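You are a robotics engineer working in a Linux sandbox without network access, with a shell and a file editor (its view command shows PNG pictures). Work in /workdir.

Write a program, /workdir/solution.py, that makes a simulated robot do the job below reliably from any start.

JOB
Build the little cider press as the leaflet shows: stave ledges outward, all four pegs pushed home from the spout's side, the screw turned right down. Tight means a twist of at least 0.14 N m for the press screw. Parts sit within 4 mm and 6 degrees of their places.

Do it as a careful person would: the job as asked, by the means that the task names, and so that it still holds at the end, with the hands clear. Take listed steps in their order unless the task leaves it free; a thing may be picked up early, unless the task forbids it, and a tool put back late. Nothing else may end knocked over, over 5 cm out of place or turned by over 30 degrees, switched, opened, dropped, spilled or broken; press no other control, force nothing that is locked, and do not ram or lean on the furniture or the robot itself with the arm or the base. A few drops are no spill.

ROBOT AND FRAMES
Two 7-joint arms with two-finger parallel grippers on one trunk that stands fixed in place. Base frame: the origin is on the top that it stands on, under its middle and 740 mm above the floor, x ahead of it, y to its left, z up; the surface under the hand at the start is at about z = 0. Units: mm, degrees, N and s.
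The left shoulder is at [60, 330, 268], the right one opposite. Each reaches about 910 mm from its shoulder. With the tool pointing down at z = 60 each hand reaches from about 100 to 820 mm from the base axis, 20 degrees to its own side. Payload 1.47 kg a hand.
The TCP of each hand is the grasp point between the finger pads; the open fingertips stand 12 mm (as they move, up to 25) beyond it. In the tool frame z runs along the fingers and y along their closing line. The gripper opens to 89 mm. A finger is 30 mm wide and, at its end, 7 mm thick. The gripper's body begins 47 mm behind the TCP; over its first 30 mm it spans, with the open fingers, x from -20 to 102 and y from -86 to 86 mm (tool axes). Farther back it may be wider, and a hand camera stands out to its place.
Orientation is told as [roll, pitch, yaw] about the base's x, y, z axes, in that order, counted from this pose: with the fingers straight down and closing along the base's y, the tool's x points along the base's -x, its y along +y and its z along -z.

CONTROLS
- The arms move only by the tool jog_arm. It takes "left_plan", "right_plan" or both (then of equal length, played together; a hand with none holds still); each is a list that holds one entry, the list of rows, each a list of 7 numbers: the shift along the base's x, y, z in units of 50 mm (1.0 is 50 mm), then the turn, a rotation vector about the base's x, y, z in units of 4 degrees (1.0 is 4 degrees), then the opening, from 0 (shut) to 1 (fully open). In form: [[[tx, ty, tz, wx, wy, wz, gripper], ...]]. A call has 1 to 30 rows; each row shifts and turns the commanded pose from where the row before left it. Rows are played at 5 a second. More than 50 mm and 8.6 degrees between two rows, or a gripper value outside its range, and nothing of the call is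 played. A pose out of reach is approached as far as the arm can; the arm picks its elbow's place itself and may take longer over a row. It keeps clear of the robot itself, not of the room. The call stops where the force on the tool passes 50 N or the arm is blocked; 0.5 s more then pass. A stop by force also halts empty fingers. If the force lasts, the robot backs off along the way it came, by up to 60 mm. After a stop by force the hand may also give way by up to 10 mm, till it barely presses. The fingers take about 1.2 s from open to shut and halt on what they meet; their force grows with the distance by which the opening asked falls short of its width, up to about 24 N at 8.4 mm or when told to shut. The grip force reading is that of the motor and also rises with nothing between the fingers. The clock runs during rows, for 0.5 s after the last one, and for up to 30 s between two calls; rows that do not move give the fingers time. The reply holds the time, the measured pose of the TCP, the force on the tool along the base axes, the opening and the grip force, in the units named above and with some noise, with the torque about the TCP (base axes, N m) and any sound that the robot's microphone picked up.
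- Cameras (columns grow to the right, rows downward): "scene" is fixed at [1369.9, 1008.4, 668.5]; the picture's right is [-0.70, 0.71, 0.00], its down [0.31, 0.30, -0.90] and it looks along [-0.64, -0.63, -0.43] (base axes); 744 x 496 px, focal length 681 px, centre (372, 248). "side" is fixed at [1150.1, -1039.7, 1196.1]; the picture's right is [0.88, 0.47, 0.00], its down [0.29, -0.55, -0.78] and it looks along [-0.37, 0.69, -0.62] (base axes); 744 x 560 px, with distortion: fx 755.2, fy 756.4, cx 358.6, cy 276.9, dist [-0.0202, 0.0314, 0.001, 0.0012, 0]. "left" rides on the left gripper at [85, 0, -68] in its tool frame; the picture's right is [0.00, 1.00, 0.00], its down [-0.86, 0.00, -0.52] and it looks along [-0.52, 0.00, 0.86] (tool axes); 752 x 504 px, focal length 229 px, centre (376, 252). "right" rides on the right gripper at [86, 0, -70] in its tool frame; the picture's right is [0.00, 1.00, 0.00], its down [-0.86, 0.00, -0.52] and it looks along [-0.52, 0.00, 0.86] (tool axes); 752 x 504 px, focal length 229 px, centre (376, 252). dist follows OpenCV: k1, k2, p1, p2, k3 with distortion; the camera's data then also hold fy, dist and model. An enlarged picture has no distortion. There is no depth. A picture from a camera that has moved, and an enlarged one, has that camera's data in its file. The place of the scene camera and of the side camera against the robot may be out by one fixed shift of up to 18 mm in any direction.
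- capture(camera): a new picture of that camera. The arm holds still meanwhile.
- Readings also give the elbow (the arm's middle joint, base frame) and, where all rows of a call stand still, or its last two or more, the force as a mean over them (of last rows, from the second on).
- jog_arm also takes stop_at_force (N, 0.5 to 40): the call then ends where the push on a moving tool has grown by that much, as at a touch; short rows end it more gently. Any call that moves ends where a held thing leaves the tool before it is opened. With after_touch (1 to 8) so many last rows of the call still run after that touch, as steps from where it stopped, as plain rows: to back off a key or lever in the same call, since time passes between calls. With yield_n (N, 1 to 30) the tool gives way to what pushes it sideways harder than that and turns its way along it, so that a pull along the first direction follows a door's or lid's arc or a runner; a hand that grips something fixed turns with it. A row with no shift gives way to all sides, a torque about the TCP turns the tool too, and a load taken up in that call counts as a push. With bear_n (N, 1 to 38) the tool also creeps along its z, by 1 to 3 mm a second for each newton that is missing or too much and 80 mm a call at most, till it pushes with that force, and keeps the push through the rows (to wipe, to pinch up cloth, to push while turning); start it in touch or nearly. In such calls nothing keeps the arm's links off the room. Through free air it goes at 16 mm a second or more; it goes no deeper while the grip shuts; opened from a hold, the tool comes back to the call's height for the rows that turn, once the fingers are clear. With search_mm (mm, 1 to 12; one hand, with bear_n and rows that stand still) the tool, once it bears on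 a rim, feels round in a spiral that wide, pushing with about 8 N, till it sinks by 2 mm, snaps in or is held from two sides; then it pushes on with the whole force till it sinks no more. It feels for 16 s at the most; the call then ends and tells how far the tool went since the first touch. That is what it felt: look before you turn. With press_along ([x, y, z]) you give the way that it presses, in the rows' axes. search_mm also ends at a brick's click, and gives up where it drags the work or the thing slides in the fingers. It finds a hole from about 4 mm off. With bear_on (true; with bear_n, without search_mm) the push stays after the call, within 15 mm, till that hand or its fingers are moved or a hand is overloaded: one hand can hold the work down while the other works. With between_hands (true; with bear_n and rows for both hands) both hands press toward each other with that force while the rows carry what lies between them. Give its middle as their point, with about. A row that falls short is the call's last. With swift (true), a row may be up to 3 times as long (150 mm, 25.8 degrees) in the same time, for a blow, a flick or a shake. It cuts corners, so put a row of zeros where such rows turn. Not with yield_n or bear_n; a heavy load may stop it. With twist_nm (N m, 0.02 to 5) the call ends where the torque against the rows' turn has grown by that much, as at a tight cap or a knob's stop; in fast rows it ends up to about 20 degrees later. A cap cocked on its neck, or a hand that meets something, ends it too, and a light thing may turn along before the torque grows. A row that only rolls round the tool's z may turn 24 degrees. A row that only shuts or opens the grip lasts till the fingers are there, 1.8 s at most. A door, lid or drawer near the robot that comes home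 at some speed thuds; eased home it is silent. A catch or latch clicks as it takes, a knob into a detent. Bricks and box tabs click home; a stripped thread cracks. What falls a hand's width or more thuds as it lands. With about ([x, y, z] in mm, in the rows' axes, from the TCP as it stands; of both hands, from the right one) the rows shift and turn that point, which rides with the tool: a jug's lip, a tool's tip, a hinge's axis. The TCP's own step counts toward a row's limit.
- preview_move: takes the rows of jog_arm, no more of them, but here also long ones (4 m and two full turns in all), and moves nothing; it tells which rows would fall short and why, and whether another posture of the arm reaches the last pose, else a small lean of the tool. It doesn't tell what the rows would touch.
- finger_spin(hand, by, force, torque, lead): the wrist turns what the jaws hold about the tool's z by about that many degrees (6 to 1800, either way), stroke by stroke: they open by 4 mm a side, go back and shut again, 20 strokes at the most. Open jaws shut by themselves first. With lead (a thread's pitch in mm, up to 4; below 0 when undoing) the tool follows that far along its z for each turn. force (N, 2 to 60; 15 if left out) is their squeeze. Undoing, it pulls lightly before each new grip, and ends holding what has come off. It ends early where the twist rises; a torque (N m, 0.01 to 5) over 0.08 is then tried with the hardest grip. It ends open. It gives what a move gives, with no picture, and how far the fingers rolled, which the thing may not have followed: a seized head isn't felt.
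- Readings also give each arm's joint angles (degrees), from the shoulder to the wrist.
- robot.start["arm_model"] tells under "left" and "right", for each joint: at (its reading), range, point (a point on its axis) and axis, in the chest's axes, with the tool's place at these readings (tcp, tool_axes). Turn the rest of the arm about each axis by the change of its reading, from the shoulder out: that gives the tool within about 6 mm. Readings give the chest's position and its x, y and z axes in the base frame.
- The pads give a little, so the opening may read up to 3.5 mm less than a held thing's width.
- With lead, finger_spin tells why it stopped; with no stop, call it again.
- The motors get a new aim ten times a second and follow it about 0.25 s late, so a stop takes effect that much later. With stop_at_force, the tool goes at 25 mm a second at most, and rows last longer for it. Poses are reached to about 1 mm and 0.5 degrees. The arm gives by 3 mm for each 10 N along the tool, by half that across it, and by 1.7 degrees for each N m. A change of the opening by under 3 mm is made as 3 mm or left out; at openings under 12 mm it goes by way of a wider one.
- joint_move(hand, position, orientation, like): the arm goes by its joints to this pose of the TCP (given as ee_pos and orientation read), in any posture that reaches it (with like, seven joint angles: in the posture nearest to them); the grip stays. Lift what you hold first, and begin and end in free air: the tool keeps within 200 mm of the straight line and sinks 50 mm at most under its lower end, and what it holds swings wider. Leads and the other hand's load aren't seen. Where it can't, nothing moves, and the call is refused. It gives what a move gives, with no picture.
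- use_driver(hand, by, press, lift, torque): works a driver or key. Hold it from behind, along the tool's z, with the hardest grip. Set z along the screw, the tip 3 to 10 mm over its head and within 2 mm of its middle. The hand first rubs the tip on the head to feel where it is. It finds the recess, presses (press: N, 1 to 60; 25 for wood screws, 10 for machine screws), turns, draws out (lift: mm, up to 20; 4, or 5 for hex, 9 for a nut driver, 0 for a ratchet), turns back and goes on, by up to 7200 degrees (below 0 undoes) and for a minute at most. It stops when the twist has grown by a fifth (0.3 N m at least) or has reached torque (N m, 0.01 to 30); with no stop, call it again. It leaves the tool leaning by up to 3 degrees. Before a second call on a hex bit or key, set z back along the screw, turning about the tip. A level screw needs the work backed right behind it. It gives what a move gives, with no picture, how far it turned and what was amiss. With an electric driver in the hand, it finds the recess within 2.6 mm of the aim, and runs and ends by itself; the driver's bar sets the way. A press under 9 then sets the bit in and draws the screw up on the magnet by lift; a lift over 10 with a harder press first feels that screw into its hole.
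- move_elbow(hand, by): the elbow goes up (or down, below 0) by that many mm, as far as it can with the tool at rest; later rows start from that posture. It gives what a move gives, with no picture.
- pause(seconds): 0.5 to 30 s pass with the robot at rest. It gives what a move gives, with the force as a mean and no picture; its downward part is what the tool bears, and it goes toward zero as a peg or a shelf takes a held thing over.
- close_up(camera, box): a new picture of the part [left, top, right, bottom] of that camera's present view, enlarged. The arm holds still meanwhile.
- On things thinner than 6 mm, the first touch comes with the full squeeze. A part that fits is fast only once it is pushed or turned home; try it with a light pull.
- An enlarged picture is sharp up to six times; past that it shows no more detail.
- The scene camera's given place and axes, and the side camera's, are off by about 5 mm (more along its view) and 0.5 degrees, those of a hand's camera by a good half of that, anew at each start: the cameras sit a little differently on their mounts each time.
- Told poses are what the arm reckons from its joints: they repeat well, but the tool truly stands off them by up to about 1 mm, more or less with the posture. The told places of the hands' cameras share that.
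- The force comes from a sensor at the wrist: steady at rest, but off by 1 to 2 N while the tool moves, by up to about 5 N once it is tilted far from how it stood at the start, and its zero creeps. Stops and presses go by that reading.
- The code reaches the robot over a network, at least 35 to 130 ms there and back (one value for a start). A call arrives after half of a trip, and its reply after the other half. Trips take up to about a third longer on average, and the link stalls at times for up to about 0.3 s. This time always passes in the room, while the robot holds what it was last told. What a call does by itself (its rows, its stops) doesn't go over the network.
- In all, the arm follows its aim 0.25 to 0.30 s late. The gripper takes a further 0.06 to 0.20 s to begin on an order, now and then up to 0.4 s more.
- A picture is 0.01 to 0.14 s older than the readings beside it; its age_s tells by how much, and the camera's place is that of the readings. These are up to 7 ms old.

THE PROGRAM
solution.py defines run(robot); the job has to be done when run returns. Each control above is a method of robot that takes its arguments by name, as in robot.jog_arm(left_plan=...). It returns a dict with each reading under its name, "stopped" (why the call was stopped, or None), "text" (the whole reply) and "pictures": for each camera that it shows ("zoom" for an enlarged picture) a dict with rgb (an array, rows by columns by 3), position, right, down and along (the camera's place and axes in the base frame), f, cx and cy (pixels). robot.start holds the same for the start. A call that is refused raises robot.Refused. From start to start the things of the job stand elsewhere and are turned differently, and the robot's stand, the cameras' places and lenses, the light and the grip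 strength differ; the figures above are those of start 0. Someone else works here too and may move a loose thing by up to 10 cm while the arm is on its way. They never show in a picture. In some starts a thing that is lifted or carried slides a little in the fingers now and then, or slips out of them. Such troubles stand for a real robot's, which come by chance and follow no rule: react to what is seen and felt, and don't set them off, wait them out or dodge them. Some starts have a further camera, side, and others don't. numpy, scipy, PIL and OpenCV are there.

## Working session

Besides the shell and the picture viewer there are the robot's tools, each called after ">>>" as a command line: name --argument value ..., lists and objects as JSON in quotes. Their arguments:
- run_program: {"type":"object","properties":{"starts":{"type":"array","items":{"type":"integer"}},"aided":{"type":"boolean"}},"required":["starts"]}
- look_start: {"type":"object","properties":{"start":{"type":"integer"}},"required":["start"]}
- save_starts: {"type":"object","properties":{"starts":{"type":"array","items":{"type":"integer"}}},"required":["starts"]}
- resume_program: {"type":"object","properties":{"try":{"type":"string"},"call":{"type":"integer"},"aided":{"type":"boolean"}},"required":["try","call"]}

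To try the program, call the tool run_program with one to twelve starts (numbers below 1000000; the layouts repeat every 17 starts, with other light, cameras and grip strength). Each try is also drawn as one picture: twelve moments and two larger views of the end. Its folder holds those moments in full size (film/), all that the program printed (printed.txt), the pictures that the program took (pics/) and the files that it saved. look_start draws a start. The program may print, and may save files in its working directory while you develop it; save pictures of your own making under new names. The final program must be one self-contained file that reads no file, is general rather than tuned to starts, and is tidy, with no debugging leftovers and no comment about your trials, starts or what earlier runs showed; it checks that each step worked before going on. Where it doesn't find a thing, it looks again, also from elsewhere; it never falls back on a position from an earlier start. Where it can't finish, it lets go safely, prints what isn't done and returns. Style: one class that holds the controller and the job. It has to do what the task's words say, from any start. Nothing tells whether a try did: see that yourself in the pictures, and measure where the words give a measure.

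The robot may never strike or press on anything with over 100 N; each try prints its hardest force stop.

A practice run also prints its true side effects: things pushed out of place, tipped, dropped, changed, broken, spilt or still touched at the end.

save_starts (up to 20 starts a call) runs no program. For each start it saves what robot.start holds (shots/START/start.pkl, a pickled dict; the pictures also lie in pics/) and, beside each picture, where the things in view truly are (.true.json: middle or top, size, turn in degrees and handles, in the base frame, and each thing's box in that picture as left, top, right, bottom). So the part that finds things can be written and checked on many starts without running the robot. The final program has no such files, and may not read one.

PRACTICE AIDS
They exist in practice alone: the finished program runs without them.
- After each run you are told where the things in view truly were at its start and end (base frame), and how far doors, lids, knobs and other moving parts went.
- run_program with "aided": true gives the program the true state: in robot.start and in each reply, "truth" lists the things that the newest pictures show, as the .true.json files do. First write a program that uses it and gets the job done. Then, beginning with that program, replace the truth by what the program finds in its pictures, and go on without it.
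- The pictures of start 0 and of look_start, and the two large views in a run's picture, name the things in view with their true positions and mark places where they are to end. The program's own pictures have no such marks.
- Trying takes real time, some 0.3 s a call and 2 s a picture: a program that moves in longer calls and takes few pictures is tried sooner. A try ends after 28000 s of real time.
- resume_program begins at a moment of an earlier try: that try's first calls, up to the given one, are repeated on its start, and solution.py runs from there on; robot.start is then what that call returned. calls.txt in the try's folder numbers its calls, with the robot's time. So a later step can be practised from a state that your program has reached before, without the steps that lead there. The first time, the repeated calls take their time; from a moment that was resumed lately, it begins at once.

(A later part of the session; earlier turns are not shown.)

View /workdir/tmp/m1.png

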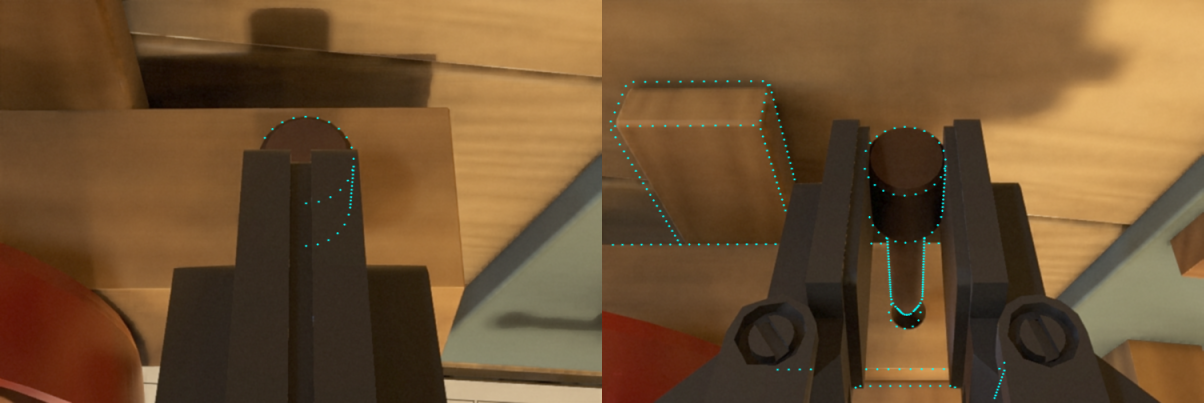

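```bash
cd /workdir && ls && wc -l src/*
```

```text
__pycache__
ba.py
build.py
cfg.json
dev.py
dev0.py
dev1.py
devrun.py
lg
m2.py
m3.py
m4.py
m5.py
m6.py
m7.py
m_bed.py
p
pics
press.py
runs
shots
show.py
solution.py
src
start0
tmp
tools.py
vis0.py
  279 src/a_geometry.py
  219 src/b_vision.py
  216 src/c_finding.py
  183 src/d_arm.py
  680 src/e_job.py
 1577 total
```

```bash
cd /workdir && cat src/e_job.py
```

```text
# ----------------------------------------------------------------------------- the job

def square(part):
    """Spins a peg or a tipped plate, which looks the same either way, so that its x points down."""
    if part.name in ("peg", "plate") and part.pose[2, 2] < 0.99:
        part.pose = part.pose @ turn(heading(-part.pose[2, :2]) * Z)


def upright_on_table(pose):
    return shift(pose[:3, 3] * [1, 1, 0]) @ turn(heading(pose[:3, 0]) * Z)


def close(pose, other, distance, angle):
    return (np.linalg.norm(pose[:3, 3] - other[:3, 3]) < distance
            and np.linalg.norm(turn_between(pose, other)) < angle)


def in_seat(part, seat_pose):
    """Whether the part's middle and its axes lie near enough to where they belong."""
    axes = [2] if part.name in ("peg", "plate", "screw") else [0, 2]
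    return (np.linalg.norm(middle(part) - carry(seat_pose, part.shape.middle)) < 3.5
            and all(angle_between(part.pose[:3, k], seat_pose[:3, k]) < 5 for k in axes))


def make_seat(name, pose, entry, clear, host="bed", way=-Z, short=0, beyond=4, feel=(0 * X,)):
    """Where a part belongs, in the frame of its host, and how it gets there.

    The part travels along way. It is clear of everything at the distance clear and enters at
    the distance entry; it is let go short of its place by short. feel lists sideways offsets,
    in the part's axes, to try where it does not enter.
    """
    return SimpleNamespace(name=name, pose=pose, entry=entry, clear=clear, host=host, way=way, short=short,
                           beyond=beyond, feel=feel)


def peg_seats(host, height):
    return [make_seat("peg", shift([x, -24, height]) @ turn(-90 * X) @ turn(90 * Z), 54, 70, host, Y, 18, 0,
                      [0 * X, *(1.5 * level(a) for a in (0, 180, 90, 270))]) for x in (-118, 118)]


def round_about(radii):
    return [0 * X, *(r * level(a) for r in radii for a in (0, 180, 90, 270, 45, 225, 135, 315))]


STEPS = {
    "staves": [make_seat("stave", turn(36 * k * Z) @ shift([52, 0, 54]), 14, 106,
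                         feel=[y * Y for y in (0, 0.6, -0.6, 1.2, -1.2, 1.8, -1.8)]) for k in range(10)],
    "hoop": [make_seat("hoop", shift(134 * Z), 16, 40, feel=round_about([2]))],
    "pressing plate": [make_seat("plate", shift(68 * Z), 82, 105, feel=round_about([2]))],
    "uprights": [make_seat("upright", shift([x, 0, 22]), 28, 70, feel=round_about([0.6, 1.2]))
                 for x in (-118, 118)],
    "lower pegs": peg_seats("bed", 35),
    "crossbeam": [make_seat("beam", shift(196 * Z), 28, 50, feel=round_about([2]))],
    "upper pegs": peg_seats("beam", 15),
    "screw": [make_seat("screw", shift(95.5 * Z), 47, 70, "beam", short=8, beyond=14, feel=round_about([2]))],
}
COUNTS = {"plate": 1, "beam": 1, "upright": 2, "stave": 10, "hoop": 1, "screw": 1, "peg": 4}
PARKS = {"left": pointing_down([330, 520, 380], 200), "right": pointing_down([350, -480, 360], 150)}
LOOKOUTS = [("left", [480, 220, 450]), ("left", [560, 480, 450]), ("left", [320, 500, 450]),
            ("right", [520, -130, 430])]
OUTSKIRTS = [(620, 130), (300, 230), (640, -120), (400, -330), (480, 720), (230, 700), (300, -60)]
HELD_SLACK = np.array([2, 0.3, 1, 0.4, 2.5, 0.4])
HOST_SLACK = np.array([2, 2, 0.7, 0.03, 0.03, 1.5])


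class PressBuilder:
    """Drives the two arms and builds the press."""

    def __init__(self, robot):
        self.robot, self.reading = robot, robot.start
        self.arms = {hand: make_arm(robot.start, hand) for hand in PARKS}
        self.parts, self.trail = [], None
        self.clutter, self.table = np.zeros((0, 3)), np.zeros((0, 3))
        self.rng = np.random.default_rng(0)

    # ---------------------------------------------------------------------- moving

    def tool(self, arm):
        return pose_of(self.reading, arm.hand)

    def held(self, arm):
        return [part for part in self.parts if part.hand == arm.hand]

    def play(self, arm, rows, end, **options):
        """Plays rows that lead to the pose end; tells whether the tool got there unhindered."""
        for first in range(0, len(rows), 30):
            self.reading = self.robot.jog_arm(**{arm.hand + "_plan": [rows[first:first + 30]]}, **options)
            if self.reading["stopped"]:
                break
        return self.arrived(arm, end)

    def arrived(self, arm, end):
        tool = self.tool(arm)
        there = (not self.reading["stopped"] and np.linalg.norm(tool[:3, 3] - end[:3, 3]) < 5
                 and np.linalg.norm(turn_between(tool, end)) < 3)
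        arm.aim, arm.parked = end if there else tool, False
        if arm.gap == 0 and self.held(arm) and self.reading[arm.hand + "_finger_gap"] < 3:
            raise RuntimeError(f"the {self.held(arm)[0].name} slipped out of the {arm.hand} hand")
        return there

    def jog(self, arm, *legs, **options):
        """Goes straight through legs, each (pose, mm a row), and settles there."""
        rows, at = [], arm.aim
        for pose, step in legs:
            rows, at = rows + rows_through(at, [pose], arm.gap, step), pose
        return self.play(arm, rows + rows_through(at, [at, at], arm.gap, 1), at, **options)

    def move(self, arm, pose, step=45, **options):
        if not self.jog(arm, (pose, step), **options):
            raise RuntimeError(f"the {arm.hand} arm was held up on its way")

    def set_gap(self, arm, gap):
        arm.gap = min(gap, FULL_GAP)
        self.play(arm, rows_through(arm.aim, [arm.aim] * 3, arm.gap, 1), arm.aim)

    def obstacles(self, *skipped):
        """The known parts as points, and those with all else that was seen as a tree."""
        points = np.concatenate([np.zeros((0, 3))] + [
            carry(part.pose, part.shape.cloud[::2]) for part in self.parts
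            if not part.hand and not any(part is other for other in skipped)])
        return points, cKDTree(np.r_[points, self.clutter], balanced_tree=False)

    def room(self, arm, tool, tree):
        """The distance from the gripper and what it holds to everything else."""
        gap = self.reading[arm.hand + "_finger_gap"]
        room = min(gripper_clearance(tool, gap, tree.data, 2), lowest_point(tool, gap))
        for part in self.held(arm):
            points = carry(tool @ part.pose, part.shape.cloud[::12])
            room = min(room, points[:, 2].min(), tree.query(points, distance_upper_bound=40)[0].min())
        return room

    def within_reach(self, arm, pose, height):
        """The pose lifted to at least that height, and drawn in if the arm needs it."""
        inwards = -level(heading(pose[:3, 3] - arm.points[0]))
        for back in range(0, 121, 20):
            lifted = shift(max(height - pose[2, 3], 0) * Z + back * inwards) @ pose
            if postures(arm, [lifted]):
                return lifted
        return pose

    def travel(self, arm, *poses):
        """Goes over the obstacles to the first pose, in a posture that also reaches the others."""
        for other in self.arms.values():
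            if other is not arm and not other.parked and poses[0] is not PARKS[arm.hand]:
                self.travel(other, PARKS[other.hand])
                other.parked = True
        tree, goal, routes = self.obstacles()[1], poses[0], []
        now = np.array(self.reading[arm.hand + "_joint angles"])
        for height in (0, *range(120, 481, 30)):
            up, over = (self.within_reach(arm, pose, height) for pose in (arm.aim, goal))
            first, last = solve_joints(arm, up, now), postures(arm, [over, *poses])
            if last is None:
                continue
            angles = np.linspace(now if first is None else first, last[0], 25)
            room = min(min(self.room(arm, joints_at(arm, a)[0], tree), link_clearance(arm, a, tree) + 10)
                       for a in angles)
            for end, top in ((arm.aim, up), (goal, over)):
                rooms = [self.room(arm, between(end, top, share), tree) for share in np.linspace(0, 1, 8)]
                if min(rooms) < min(rooms[0] - 2, 8):
                    room = min(room, *rooms)
            routes.append((room, up, over, last[0]))
            if room > 18:
                break
        room, up, over, angles = max(routes, key=lambda route: route[0], default=(0, None, None, None))
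        if room < 4:
            raise RuntimeError(f"no free way for the {arm.hand} arm")
        if np.linalg.norm(up - arm.aim) > 1:
            self.move(arm, up)
        self.reading = self.robot.joint_move(
            hand=arm.hand, position=over[:3, 3].tolist(), like=angles.tolist(),
            orientation=Rotation.from_matrix((over @ DOWN)[:3, :3]).as_euler("xyz", degrees=True).tolist())
        if not self.arrived(arm, over):
            raise RuntimeError(f"the {arm.hand} arm was held up on its way")
        self.move(arm, goal, 20)

    # --------------------------------------------------------------------- looking

    def picture(self, arm, frame):
        """An enlarged picture of that part of the hand camera's view."""
        reply = self.robot.close_up(camera=arm.hand, box=[int(v) for v in frame])
        view = make_view(reply["pictures"]["zoom"], arm.hand, mount=arm.mount)
        view.tools = {arm.hand: view.told @ inverse(arm.camera)}
        return view

    def look(self, arm, points, border=10):
        """An enlarged picture that takes in the points with a border of some mm."""
        camera = SimpleNamespace(pose=self.tool(arm) @ arm.camera @ arm.mount, lens=arm.lens)
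        pixels, depths = project(camera, points)
        spare = border * arm.lens[0, 0] / depths.clip(40)[:, None]
        low, high = (pixels - spare).min(0).clip(0, arm.size), (pixels + spare).max(0).clip(0, arm.size)
        size = arm.size * max(*(high - low) / arm.size, 1 / 6)
        corner = ((low + high - size) / 2).clip(0, arm.size - size)
        return self.picture(arm, np.r_[corner, corner + size].round())

    def blockers(self, arm):
        """All that can hide something from the arm's camera: the parts and its own fingers."""
        gap = self.reading[arm.hand + "_finger_gap"]
        fingers = [make_part("finger", shift([0, side * gap / 2, fingertip(gap)]), shape)
                   for side, shape in FINGERS.items()]
        for finger in fingers:
            finger.hand = arm.hand
        return fingers + [part for part in self.parts if part.hand in (None, arm.hand)]

    def scan(self, arm, position):
        """Five pictures from above, taken in a cross, and the points that they show."""
        centre = pointing_down([0, 0, 0], 180, 12)
        centre = shift(position - carry(centre, arm.camera[:3, 3])) @ centre
        poses = [shift(30 * way) @ centre for way in (0 * X, X, Y, -X, -Y)]
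        self.travel(arm, *poses)
        views = []
        for pose in poses:
            if views:
                self.move(arm, pose)
            views.append(self.picture(arm, (176, 16, 576, 284)))
        return make_scan(views)

    def take_in(self, scans):
        """Notes the bare table and the things other than parts that the scans show."""
        for scan in scans:
            self.clutter, self.table = (points[~in_frame(scan.view, *project(scan.view, points), 60)]
                                        for points in (self.clutter, self.table))
        for scan in scans:
            other = scan.sure & unexplained(scan, [part for part in self.parts if not part.hand], 6)
            points = scan.points[other & scan.edge & (scan.points[..., 2] > 6)]
            crowded = cKDTree(points).query_ball_point(points, 6, return_length=True) > 6
            self.clutter = np.r_[self.clutter, points[crowded]]
            self.table = np.r_[self.table, scan.points[other & (abs(scan.points[..., 2]) < 3)][::5]]

    def calibrate(self, arm, views, bed):
        """Finds how the hand camera sits on its mount, from views of the bed with the hand turned."""
        towards_arm = level(heading(arm.points[0] - bed.pose[:3, 3]))
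        distance = np.linalg.norm((arm.points[0] - bed.pose[:3, 3])[:2])
        spot = bed.pose[:3, 3] + max(distance - 570, 0) * towards_arm + 270 * Z
        for yaw in heading(towards_arm) + np.array([-110, -55, 0, 55, 110]):
            self.travel(arm, pointing_down(spot, yaw))
            views = views + [self.look(arm, carry(bed.pose, bed.shape.points))]
        trials = []
        for along, across in ((0, 0), (5, 0), (-5, 0), (0, 3), (0, -3)):
            trial = make_part("bed", bed.pose)
            for view in views:
                view.pose = view.told @ arm.mount @ shift([0, across, along])
            fit(views, [(trial, [5, 5, 0, 0, 0, 3])], (4, 3, 3, 2, 1.5, 1, 0.7, 0.5, 0.4, 0.3),
                cameras=[(views, [3, 3, 3, 0.4, 0.4, 0.4])])
            trials.append((support(trial, views), trial.pose, inverse(views[0].told) @ views[0].pose))
            if trials[-1][0] > 0.68:
                break
        arm.quality, bed.pose, arm.mount = max(trials, key=lambda trial: trial[0])
        for view in views:
            view.pose = view.told @ arm.mount

    def survey(self):
        """Finds the bed, calibrates both hand cameras on it and finds the loose parts."""
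        for arm in self.arms.values():
            self.move(arm, shift(max(350 - arm.aim[2, 3], 0) * Z) @ arm.aim)
        for hand, position in LOOKOUTS:
            arm = self.arms[hand]
            first = self.scan(arm, position)
            lift = shift(level_scan(first) * Z)
            for view in first.views:
                view.pose = lift @ view.told
            self.parts = find([first], "bed", 1, [], self.rng)
            if self.parts:
                break
        else:
            raise RuntimeError("the press bed was not found")
        bed = self.parts[0]
        bed.pose = upright_on_table(bed.pose)
        self.take_in([first])
        arm.mount = inverse(first.view.told) @ first.view.pose
        self.calibrate(arm, first.views, bed)
        scans, calibrated = [make_scan(first.views)], [hand]
        for hand, spot in LOOKOUTS:
            if hand not in calibrated:
                self.calibrate(self.arms[hand], [], bed)
                calibrated.append(hand)
            if spot is not position:
                scans.append(self.scan(self.arms[hand], spot))
        for name, count in COUNTS.items():
            self.parts += find(scans, name, count, self.parts, self.rng)
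        self.take_in(scans)

    # -------------------------------------------------------------------- planning

    def host_of(self, seat):
        return next((part for part in self.parts if part.name == seat.host), None)

    def seated(self, seat, back=0.0, twin=np.eye(4)):
        """The pose of a part that is that far short of its seat."""
        frame = self.host_of(seat).pose if seat.host else np.eye(4)
        return frame @ shift(-back * seat.way) @ seat.pose @ twin

    def effort(self, arm, poses, gaps, points, tree):
        """What it costs to bring the gripper to the poses in turn; infinite where it cannot."""
< truncated lines 296-398 >
... 3] if part.hand else middle(part)
        self.parts = [other for other in self.parts if other is not part]

    def inspect(self, arm, part, grip):
        """Measures a loose part from two places, and ends facing it with the fingers open."""
        tree, views = self.obstacles()[1], []
        front = part.pose @ grip.pose @ shift(-50 * Z)
        for offset in ([-75, 0, -25], [-40, 50, -25], [-40, -50, -25], [0, 60, 0], [0, -60, 0], [0, 0, -30]):
            aside = front @ shift(offset)
            if postures(arm, [aside, front]) and self.room(arm, aside, tree) > 15:
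                break
        arm.gap = min(grip.width + 14, FULL_GAP)
        self.travel(arm, aside, front, part.pose @ grip.pose)
        views.append(self.look(arm, carry(part.pose, part.shape.cloud)))
        self.move(arm, front, 20)
        views.append(self.look(arm, carry(part.pose, part.shape.cloud)))
        fit(views, [(part, slack_of(part))], (3, 2, 1.5, 1, 0.7, 0.5, 0.4), self.blockers(arm))
        if best_lookalike(part, views, self.blockers(arm), (1, 0.7, 0.5, 0.3)) < 0.38:
            self.lose(part)
            raise RuntimeError(f"the {part.name} is not where it was")

    def take(self, part, planner):
        """Looks at the part, plans again where that shows it otherwise, and lifts it."""
        for _ in range(3):
            square(part)
            choice, expected = planner(), part.pose
            if not choice:
                raise RuntimeError(f"the {part.name} cannot be gripped")
            self.inspect(choice.arm, part, choice.grip)
            square(part)
            if close(expected @ choice.grip.pose, part.pose @ choice.grip.pose, 6, 8):
                break
        else:
            raise RuntimeError(f"the {part.name} could not be measured")
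        arm, tool = choice.arm, part.pose @ choice.grip.pose
        self.move(arm, tool @ shift(-45 * Z))
        if self.jog(arm, (tool, 5), stop_at_force=5):
            self.set_gap(arm, 0)
        if not -4 < self.reading[arm.hand + "_finger_gap"] - choice.grip.width < 1.5 or arm.gap:
            self.withdraw(arm, choice.grip.width + 14)
            raise RuntimeError(f"the fingers did not close on the {part.name}")
        part.pose, part.hand = inverse(choice.grip.pose), arm.hand
        if not self.jog(arm, (shift(12 * Z) @ tool, 3), (shift(45 * Z) @ tool, 5), stop_at_force=12):
            self.let_go(arm, part)
            raise RuntimeError(f"the {part.name} is caught")
        return choice

    def withdraw(self, arm, gap):
        self.set_gap(arm, gap)
        self.jog(arm, (arm.aim @ shift(-10 * Z), 5), (arm.aim @ shift(-50 * Z), 20))

    def let_go(self, arm, part):
        part.pose, part.hand = self.tool(arm) @ part.pose, None
        self.withdraw(arm, self.reading[arm.hand + "_finger_gap"] + 9)

    def measure_held(self, arm, part, host, views):
        """Fits the held part, which may have slid in the fingers, and the part it goes into."""
        others, reaches = self.blockers(arm), (3, 2, 1.5, 1, 0.7, 0.5)
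        if best_of(part, [part.pose], HELD_SLACK, views, others, reaches) < 0.55:
            slides = [turn(angle * Y, 14 * Z) @ shift(slide * self.tool(arm)[2, :3] * [-1, 0, -1])
                      for angle in (0, -5, 5, -10, 10, -17, 17) for slide in (0, 5)]
            best_of(part, [slide @ part.pose for slide in slides], HELD_SLACK, views, others, reaches)
        if host:
            before = host.pose
            seen = best_of(host, [before], HOST_SLACK, views, others, reaches)
            fit(views, [(part, HELD_SLACK), (host, HOST_SLACK)], (0.7, 0.5, 0.4, 0.3), others)
            self.follow(host, before)
            if seen < 0.4:
                self.survey_again(middle(host))
                raise RuntimeError(f"the {host.name} is not where it was")

    def follow(self, host, before):
        """Moves the parts built so far along with one of them that was measured anew."""
        for part in self.parts:
            if part is not host and (part.seat or part.name == "bed") and (host.seat or host.name == "bed"):
                part.pose = host.pose @ inverse(before) @ part.pose

    def steer(self, arm, part, wanted, tip):
        """The aim that puts the tip of the held part where the wanted pose has it."""
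        return shift(carry(wanted, tip) - carry(self.tool(arm) @ part.pose, tip)) @ arm.aim

    def insert(self, arm, part, seat, twin):
        """Brings the held part into its seat, looking at both on the way."""
        host = self.host_of(seat)
        place = lambda back: self.seated(seat, back, twin)
        own = lambda: carry(self.tool(arm) @ part.pose, part.shape.cloud)
        self.travel(arm, *(place(back) @ inverse(part.pose) for back in (seat.clear, seat.short)))
        wide = self.look(arm, np.r_[own(), carry(host.pose, host.shape.points)] if host else own())
        self.measure_held(arm, part, host, [wide])
        way = unit(place(0)[:3, 3] - place(1)[:3, 3])
        lead = carry(place(0), part.shape.cloud) @ way
        tip = part.shape.cloud[lead > lead.max() - 2].mean(0)
        if not close(arm.aim, place(seat.clear) @ inverse(part.pose), 3, 3):
            self.move(arm, place(seat.clear) @ inverse(part.pose), 10)
        self.move(arm, place(seat.entry + 6) @ inverse(part.pose), 5, stop_at_force=4)
        for offset in seat.feel:
            self.measure_held(arm, part, host, [wide, self.look(arm, own(), 25)])
            if not close(self.tool(arm) @ part.pose, place(seat.entry + 6), 4, 1):
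                self.move(arm, place(seat.entry + 6) @ inverse(part.pose), 3)
            self.jog(arm, (self.steer(arm, part, place(seat.entry + 3.5) @ shift(offset), tip), 2))
            aim = between(arm.aim, self.steer(arm, part, place(seat.entry + 3.5) @ shift(offset), tip), 0.7)
            legs = [(seat.entry + 2, 2), (seat.entry - 4, 1), (seat.short + 3, 4), (seat.short - seat.beyond, 1)]
            self.jog(arm, *((shift((seat.entry + 3.5 - back) * way) @ aim, step)
                            for back, step in legs[2 * (seat.entry == 0):]), stop_at_force=4)
            self.missing = (carry(place(seat.short), tip) - carry(self.tool(arm) @ part.pose, tip)) @ way
            if self.missing < 6:
                return
            self.jog(arm, (self.steer(arm, part, place(seat.entry + 6), tip), 3))
        raise RuntimeError(f"the {part.name} did not go into its place")

    def push_home(self, peg, seat):
        """Pushes a peg fully in with the edge of the shut fingers."""
        points, tree = self.obstacles(peg)
        home, choices = self.seated(seat), []
        way, end = home[:3, 2], carry(home, -18.5 * Z)
        for arm, tilt, roll in itertools.product(self.arms.values(), (25, 35, 45), (0, 90, -90, 180)):
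            tool = pointing_down(0 * Z, heading(way), -tilt) @ turn(roll * Z)
            edge = np.round(unit(way @ tool[:3, :2])) * [15, 7.2]
            tool = shift(end - carry(tool, [*edge, fingertip(0) - 1.5])) @ tool
            poses = [shift(z * Z - back * way) @ tool for back, z in ((35, 40), (35, 0), (0, 0))]
            cost = self.effort(arm, poses, [0] * 3, points, tree) + 0.05 * tilt + 3 * arm.parked + (roll != 0)
            choices.append((cost, arm, poses))
        cost, arm, (above, before, last) = min(choices, key=lambda choice: choice[0])
        if not np.isfinite(cost):
            raise RuntimeError("the peg's head cannot be reached")
        self.travel(arm, above, before, last)
        self.set_gap(arm, 0)
        self.move(arm, before, 5, stop_at_force=4)
        self.jog(arm, (shift(-5 * way) @ last, 3), (shift(4 * way) @ last, 1), stop_at_force=4)
        self.missing = (last[:3, 3] - self.tool(arm)[:3, 3]) @ way
        peg.pose = shift(-self.missing * way) @ home
        self.jog(arm, (shift(-10 * way) @ arm.aim, 10), (above, 30))
        return arm

    def sits(self, arm, part, seat, views):
        """Whether the views show the part in that seat; its pose is measured on the way."""
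        slack = np.array([1, 1, 3, 1.5, 1.5, 0 if part.name in ("peg", "plate") else 2])
        seen = best_of(part, [part.pose], slack, views, self.blockers(arm), (2.5, 2, 1.5, 1, 0.7, 0.5, 0.4))
        self.check = seen, part.pose
        if seen < 0.3:
            self.lose(part)
        return seen >= 0.3 and in_seat(part, self.seated(seat))

    def put(self, choice, part):
        """Brings the held part to the chosen seat, lets go and checks that it sits there."""
        arm, seat = choice.arm, choice.seat
        self.insert(arm, part, seat, choice.twin)
        self.let_go(arm, part)
        part.pose = part.pose @ inverse(choice.twin)
        if part.name == "peg" and seat.host:
            arm = self.push_home(part, seat)
        views = [self.look(arm, carry(part.pose, part.shape.cloud), 20)]
        if self.sits(arm, part, seat, views):
            part.seat = seat if seat.host else None
        elif seat.host:
            raise RuntimeError(f"the {part.name} does not sit in its place")

    def set_aside(self, part, seats):
        planner = lambda: self.plan_aside(part, seats)
        choice = planner() if part.hand else self.take(part, planner)
        if not choice:
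            raise RuntimeError(f"there is no room for the {part.name}")
        self.put(choice, part)

    # -------------------------------------------------------------------- building

    def free_seats(self, name):
        """The empty seats of the first unfinished step for that kind of part."""
        for seats in STEPS.values():
            free = [seat for seat in seats if not any(part.seat is seat for part in self.parts)]
            if free and seats[0].name == name:
                return free if self.host_of(free[0]).seat or free[0].host == "bed" else []
        return []

    def add_part(self, seats):
        """Adds one part to the press, or does what has to come before that."""
        name, bed = seats[0].name, self.parts[0]
        loose = [part for part in self.parts if part is not bed and not part.seat]
        wanted = [part for part in loose if part.name == name]
        far = self.arms["left"].points[0] if name == "stave" else bed.pose[:3, 3]
        part = max(wanted, key=lambda part: np.linalg.norm(middle(part) - far) + 1000 * covers(part, bed))
        for below in (bed, part):
            for other in loose:
                if other is not part and covers(other, below):
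                    return self.set_aside(other, self.free_seats(other.name))
        first = heading(self.arms["right"].points[0] - bed.pose[:3, 3]) - 90
        seats = sorted(seats, key=lambda seat: (heading(self.seated(seat)[:3, 3] - bed.pose[:3, 3]) - first) % 360)
        square(part)
        planner = lambda: next(self.plans(part, seats), None)
        if planner():
            self.put(self.take(part, planner), part)
        else:
            self.set_aside(part, seats)

    def missing_parts(self):
        return {name: lack for name, count in COUNTS.items()
                if (lack := count - sum(part.name == name for part in self.parts))}

    def survey_again(self, spot):
        """Scans the table around a spot, brings the known parts up to date and finds lost ones."""
        arm = min(self.arms.values(), key=lambda arm: np.linalg.norm(spot - arm.points[0]) + 120 * arm.parked
                  - 1000 * bool(self.held(arm)))
        way = (spot - arm.points[0]) * [1, 1, 0]
        position = arm.points[0] * [1, 1, 0] + unit(way) * np.clip(np.linalg.norm(way), 330, 560)
        scan = self.scan(arm, position + max(400, self.obstacles()[0][:, 2].max() + 190) * Z)
        scan.new = np.isinf(cKDTree(self.clutter).query(scan.points, distance_upper_bound=8)[0])
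        bed = self.parts[0]
        for part in list(self.parts):
            others = [other for other in self.blockers(arm) if other is not part]
            if part.hand or len(edges_in(scan.view, part, others)[0]) < 0.6 * len(
                    visible_edges(part.shape, carry(inverse(part.pose), scan.view.pose[:3, 3]))):
                continue
            before = part.pose
            seen = best_of(part, [before], slack_of(part, 0.7), scan.views, others, (3, 2, 1.5, 1, 0.7, 0.5))
            if part is bed:
                if seen < 0.45:
                    bed.pose = next((found.pose for found in find([scan], "bed", 1, [], self.rng)), before)
                bed.pose = upright_on_table(bed.pose)
                self.follow(bed, before)
            elif seen < 0.3:
                self.lose(part)
            elif part.seat and not in_seat(part, self.seated(part.seat)):
                part.seat = None
        for name, count in self.missing_parts().items():
            known = [part for part in self.parts if not part.hand]
            self.parts += find([scan], name, count, known, self.rng, (True, True))
        self.take_in([scan])

    def search(self, name):
        """Looks for a lost part, first where it was last known and then all over the table."""
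        spots = [np.array([*position[:2], 0.0]) for _, position in LOOKOUTS] + [np.array([*p, 0.0]) for p in OUTSKIRTS]
        if self.trail is not None:
            spots = [self.trail] + sorted(spots, key=lambda spot: np.linalg.norm(spot - self.trail))
        for spot in spots:
            self.survey_again(spot)
            if name not in self.missing_parts():
                return
        raise RuntimeError(f"a {name} was not found")

    def recover(self):
        """Sorts out what the hands hold after a setback."""
        for arm in self.arms.values():
            for part in self.held(arm):
                if self.reading[arm.hand + "_finger_gap"] < 3:
                    self.lose(part)
                    self.set_gap(arm, 30)

    def work(self):
        """Takes the next step that is not done; tells whether there was one."""
        for seats in STEPS.values():
            free = [seat for seat in seats if not any(part.seat is seat for part in self.parts)]
            if not free:
                continue
            name = free[0].name
            held = next((part for part in self.parts if part.hand), None)
            if held:
                choice = next(self.plans(held, free if held.name == name else []), None)
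                if choice:
                    self.put(choice, held)
                else:
                    self.set_aside(held, self.free_seats(held.name))
            elif name in self.missing_parts():
                self.search(name)
            else:
                self.add_part(free)
            return True
        return False

    def build(self):
        self.survey()
        setbacks = 0
        while setbacks < 12:
            try:
                if not self.work():
                    return
            except (RuntimeError, self.robot.Refused) as problem:
                print(f"Setback: {problem}.")
                setbacks += 1
                self.recover()


def run(robot):
    PressBuilder(robot).build()
```

```bash
cd /workdir && sed -n 292,402p src/e_job.py
```

```text
        return frame @ shift(-back * seat.way) @ seat.pose @ twin

    def effort(self, arm, poses, gaps, points, tree):
        """What it costs to bring the gripper to the poses in turn; infinite where it cannot."""
        cost = 0.0
        for tool, gap in zip(poses, gaps):
            room = min(gripper_clearance(tool, gap, points), lowest_point(tool, gap))
            if room < 0.3:
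                return np.inf
            cost = max(cost, 0.3 * (4 - room), 0.8 * (3 - gripper_clearance(tool, gap, self.clutter, 3)))
        angles = postures(arm, poses)
        if angles is None or min(link_clearance(arm, a, tree) for a in angles) < 5:
            return np.inf
        return cost + 0.1 * max(20 - np.min([angles - arm.limits[0], arm.limits[1] - angles]), 0)

    def pick_effort(self, arm, part, grip, points, tree):
        tool = part.pose @ grip.pose
        if lowest_point(tool, grip.width) < carry(part.pose, part.shape.cloud)[:, 2].min() + 1:
            return np.inf
        poses = [tool @ shift(-50 * Z), tool @ shift(-20 * Z), tool, shift(45 * Z) @ tool]
        return self.effort(arm, poses, [grip.width + 14] * 3 + [grip.width], points, tree)

    def place_effort(self, arm, seat, twin, grip, points, tree):
        tools = [self.seated(seat, back, twin) @ grip.pose for back in (seat.clear, seat.entry, seat.short)]
        cost = self.effort(arm, tools + [tools[-1], tools[-1] @ shift(-50 * Z)],
                           [grip.width] * 3 + [grip.width + 8] * 2, points, tree)
        if np.isfinite(cost):
            eye, entry = carry(tools[1], arm.camera[:3, 3]), self.seated(seat, seat.entry - 3)[:3, 3]
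            cost += 0.3 * (tree.query(np.linspace(entry, eye, 12)[2:])[0].min() < 4)
        return cost

    def plans(self, part, seats):
        """Yields ways to bring the part to one of the seats, best first; early seats are preferred."""
        points, tree = self.obstacles(part)
        order, queue = itertools.count(), []

        def offer(cost, **choice):
            if np.isfinite(cost):
                heapq.heappush(queue, (cost, next(order), choice))

        for arm in self.arms.values():
            if part.hand == arm.hand:
                width = self.reading[arm.hand + "_finger_gap"]
                offer(0, arm=arm, grip=SimpleNamespace(pose=inverse(part.pose), width=width))
            elif not part.hand:
                for grip in GRIPS[part.name]:
                    offer(grip.cost + 3 * arm.parked, arm=arm, grip=grip)
        while queue:
            cost, _, choice = heapq.heappop(queue)
            if "checked" in choice:
                yield SimpleNamespace(cost=cost, **choice)
            elif "seat" in choice:
                offer(cost + self.place_effort(points=points, tree=tree, **choice), checked=True, **choice)
            else:
                cost += 0 if part.hand else self.pick_effort(part=part, points=points, tree=tree, **choice)
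                for rank, seat in enumerate(seats):
                    for twin in KINDS[part.name].twins if seat.host else [np.eye(4)]:
                        offer(cost + 0.5 * rank ** 0.7, seat=seat, twin=twin, **choice)

    def spare_seats(self, part):
        """Places on the bare table where the part can be put down, the handiest first."""
        taken = cKDTree(self.obstacles(part)[1].data[:, :2])
        bare = cKDTree(self.table[:, :2])
        here = self.arms[part.hand].aim[:3, 3] if part.hand else middle(part)
        spots = np.mgrid[220:700:30, -500:800:30].reshape(2, -1).T
        margins = np.array([level(a)[:2] * 35 for a in range(0, 360, 45)])
        seats = []
        for rest in KINDS[part.name].aside:
            found = []
            for yaw in range(0, 360, 45):
                pose = turn(yaw * Z) @ rest @ shift(-part.shape.middle)
                corners = carry(pose, part.shape.cloud)
                outline = corners[::len(corners) // 40, :2]
                room = taken.query(spots[:, None] + outline, distance_upper_bound=70)[0].min(1).clip(0, 70)
                rim = (outline[::4, None] + margins).reshape(-1, 2)
                on_table = (bare.query(spots[:, None] + rim, distance_upper_bound=25)[0] < 25).all(1)
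                cost = np.linalg.norm(spots - here[:2], axis=1) / 4 - 2 * room
                usable = np.nonzero(on_table & (room > 20))[0]
                for arm in self.arms.values():
                    near = usable[np.linalg.norm(spots[usable] - arm.points[0, :2], axis=1) < 640]
                    for k in near[np.argsort(cost[near])][:9:4]:
                        found.append((cost[k], shift([*spots[k], -corners[:, 2].min()]) @ pose))
            seats += [make_seat(part.name, pose, 0, 40, None) for _, pose in sorted(found, key=lambda f: f[0])]
        return seats

    def plan_aside(self, part, seats):
        """A way to put the part down, if possible such that it can go on to one of the seats."""
        others, fallback, tried = [other for other in self.parts if other is not part], None, []
        for choice in self.plans(part, self.spare_seats(part)):
            if any(choice.seat is seat for seat in tried):
                continue
            tried.append(choice.seat)
            fallback = fallback or choice
            everything, self.parts = self.parts, others
            onward = next(self.plans(make_part(part.name, choice.seat.pose), seats), None)
            self.parts = everything
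            if onward or not seats:
                return choice
            if len(tried) == 25:
                break
        return fallback

    # -------------------------------------------------------------------- handling

    def lose(self, part):
        """Forgets a part that is not where it was, and notes where to begin looking for it."""
        self.trail = self.arms[part.hand].aim[:3, 3] if part.hand else middle(part)
        self.parts = [other for other in self.parts if other is not part]

    def inspect(self, arm, part, grip):
        """Measures a loose part from two places, and ends facing it with the fingers open."""
```

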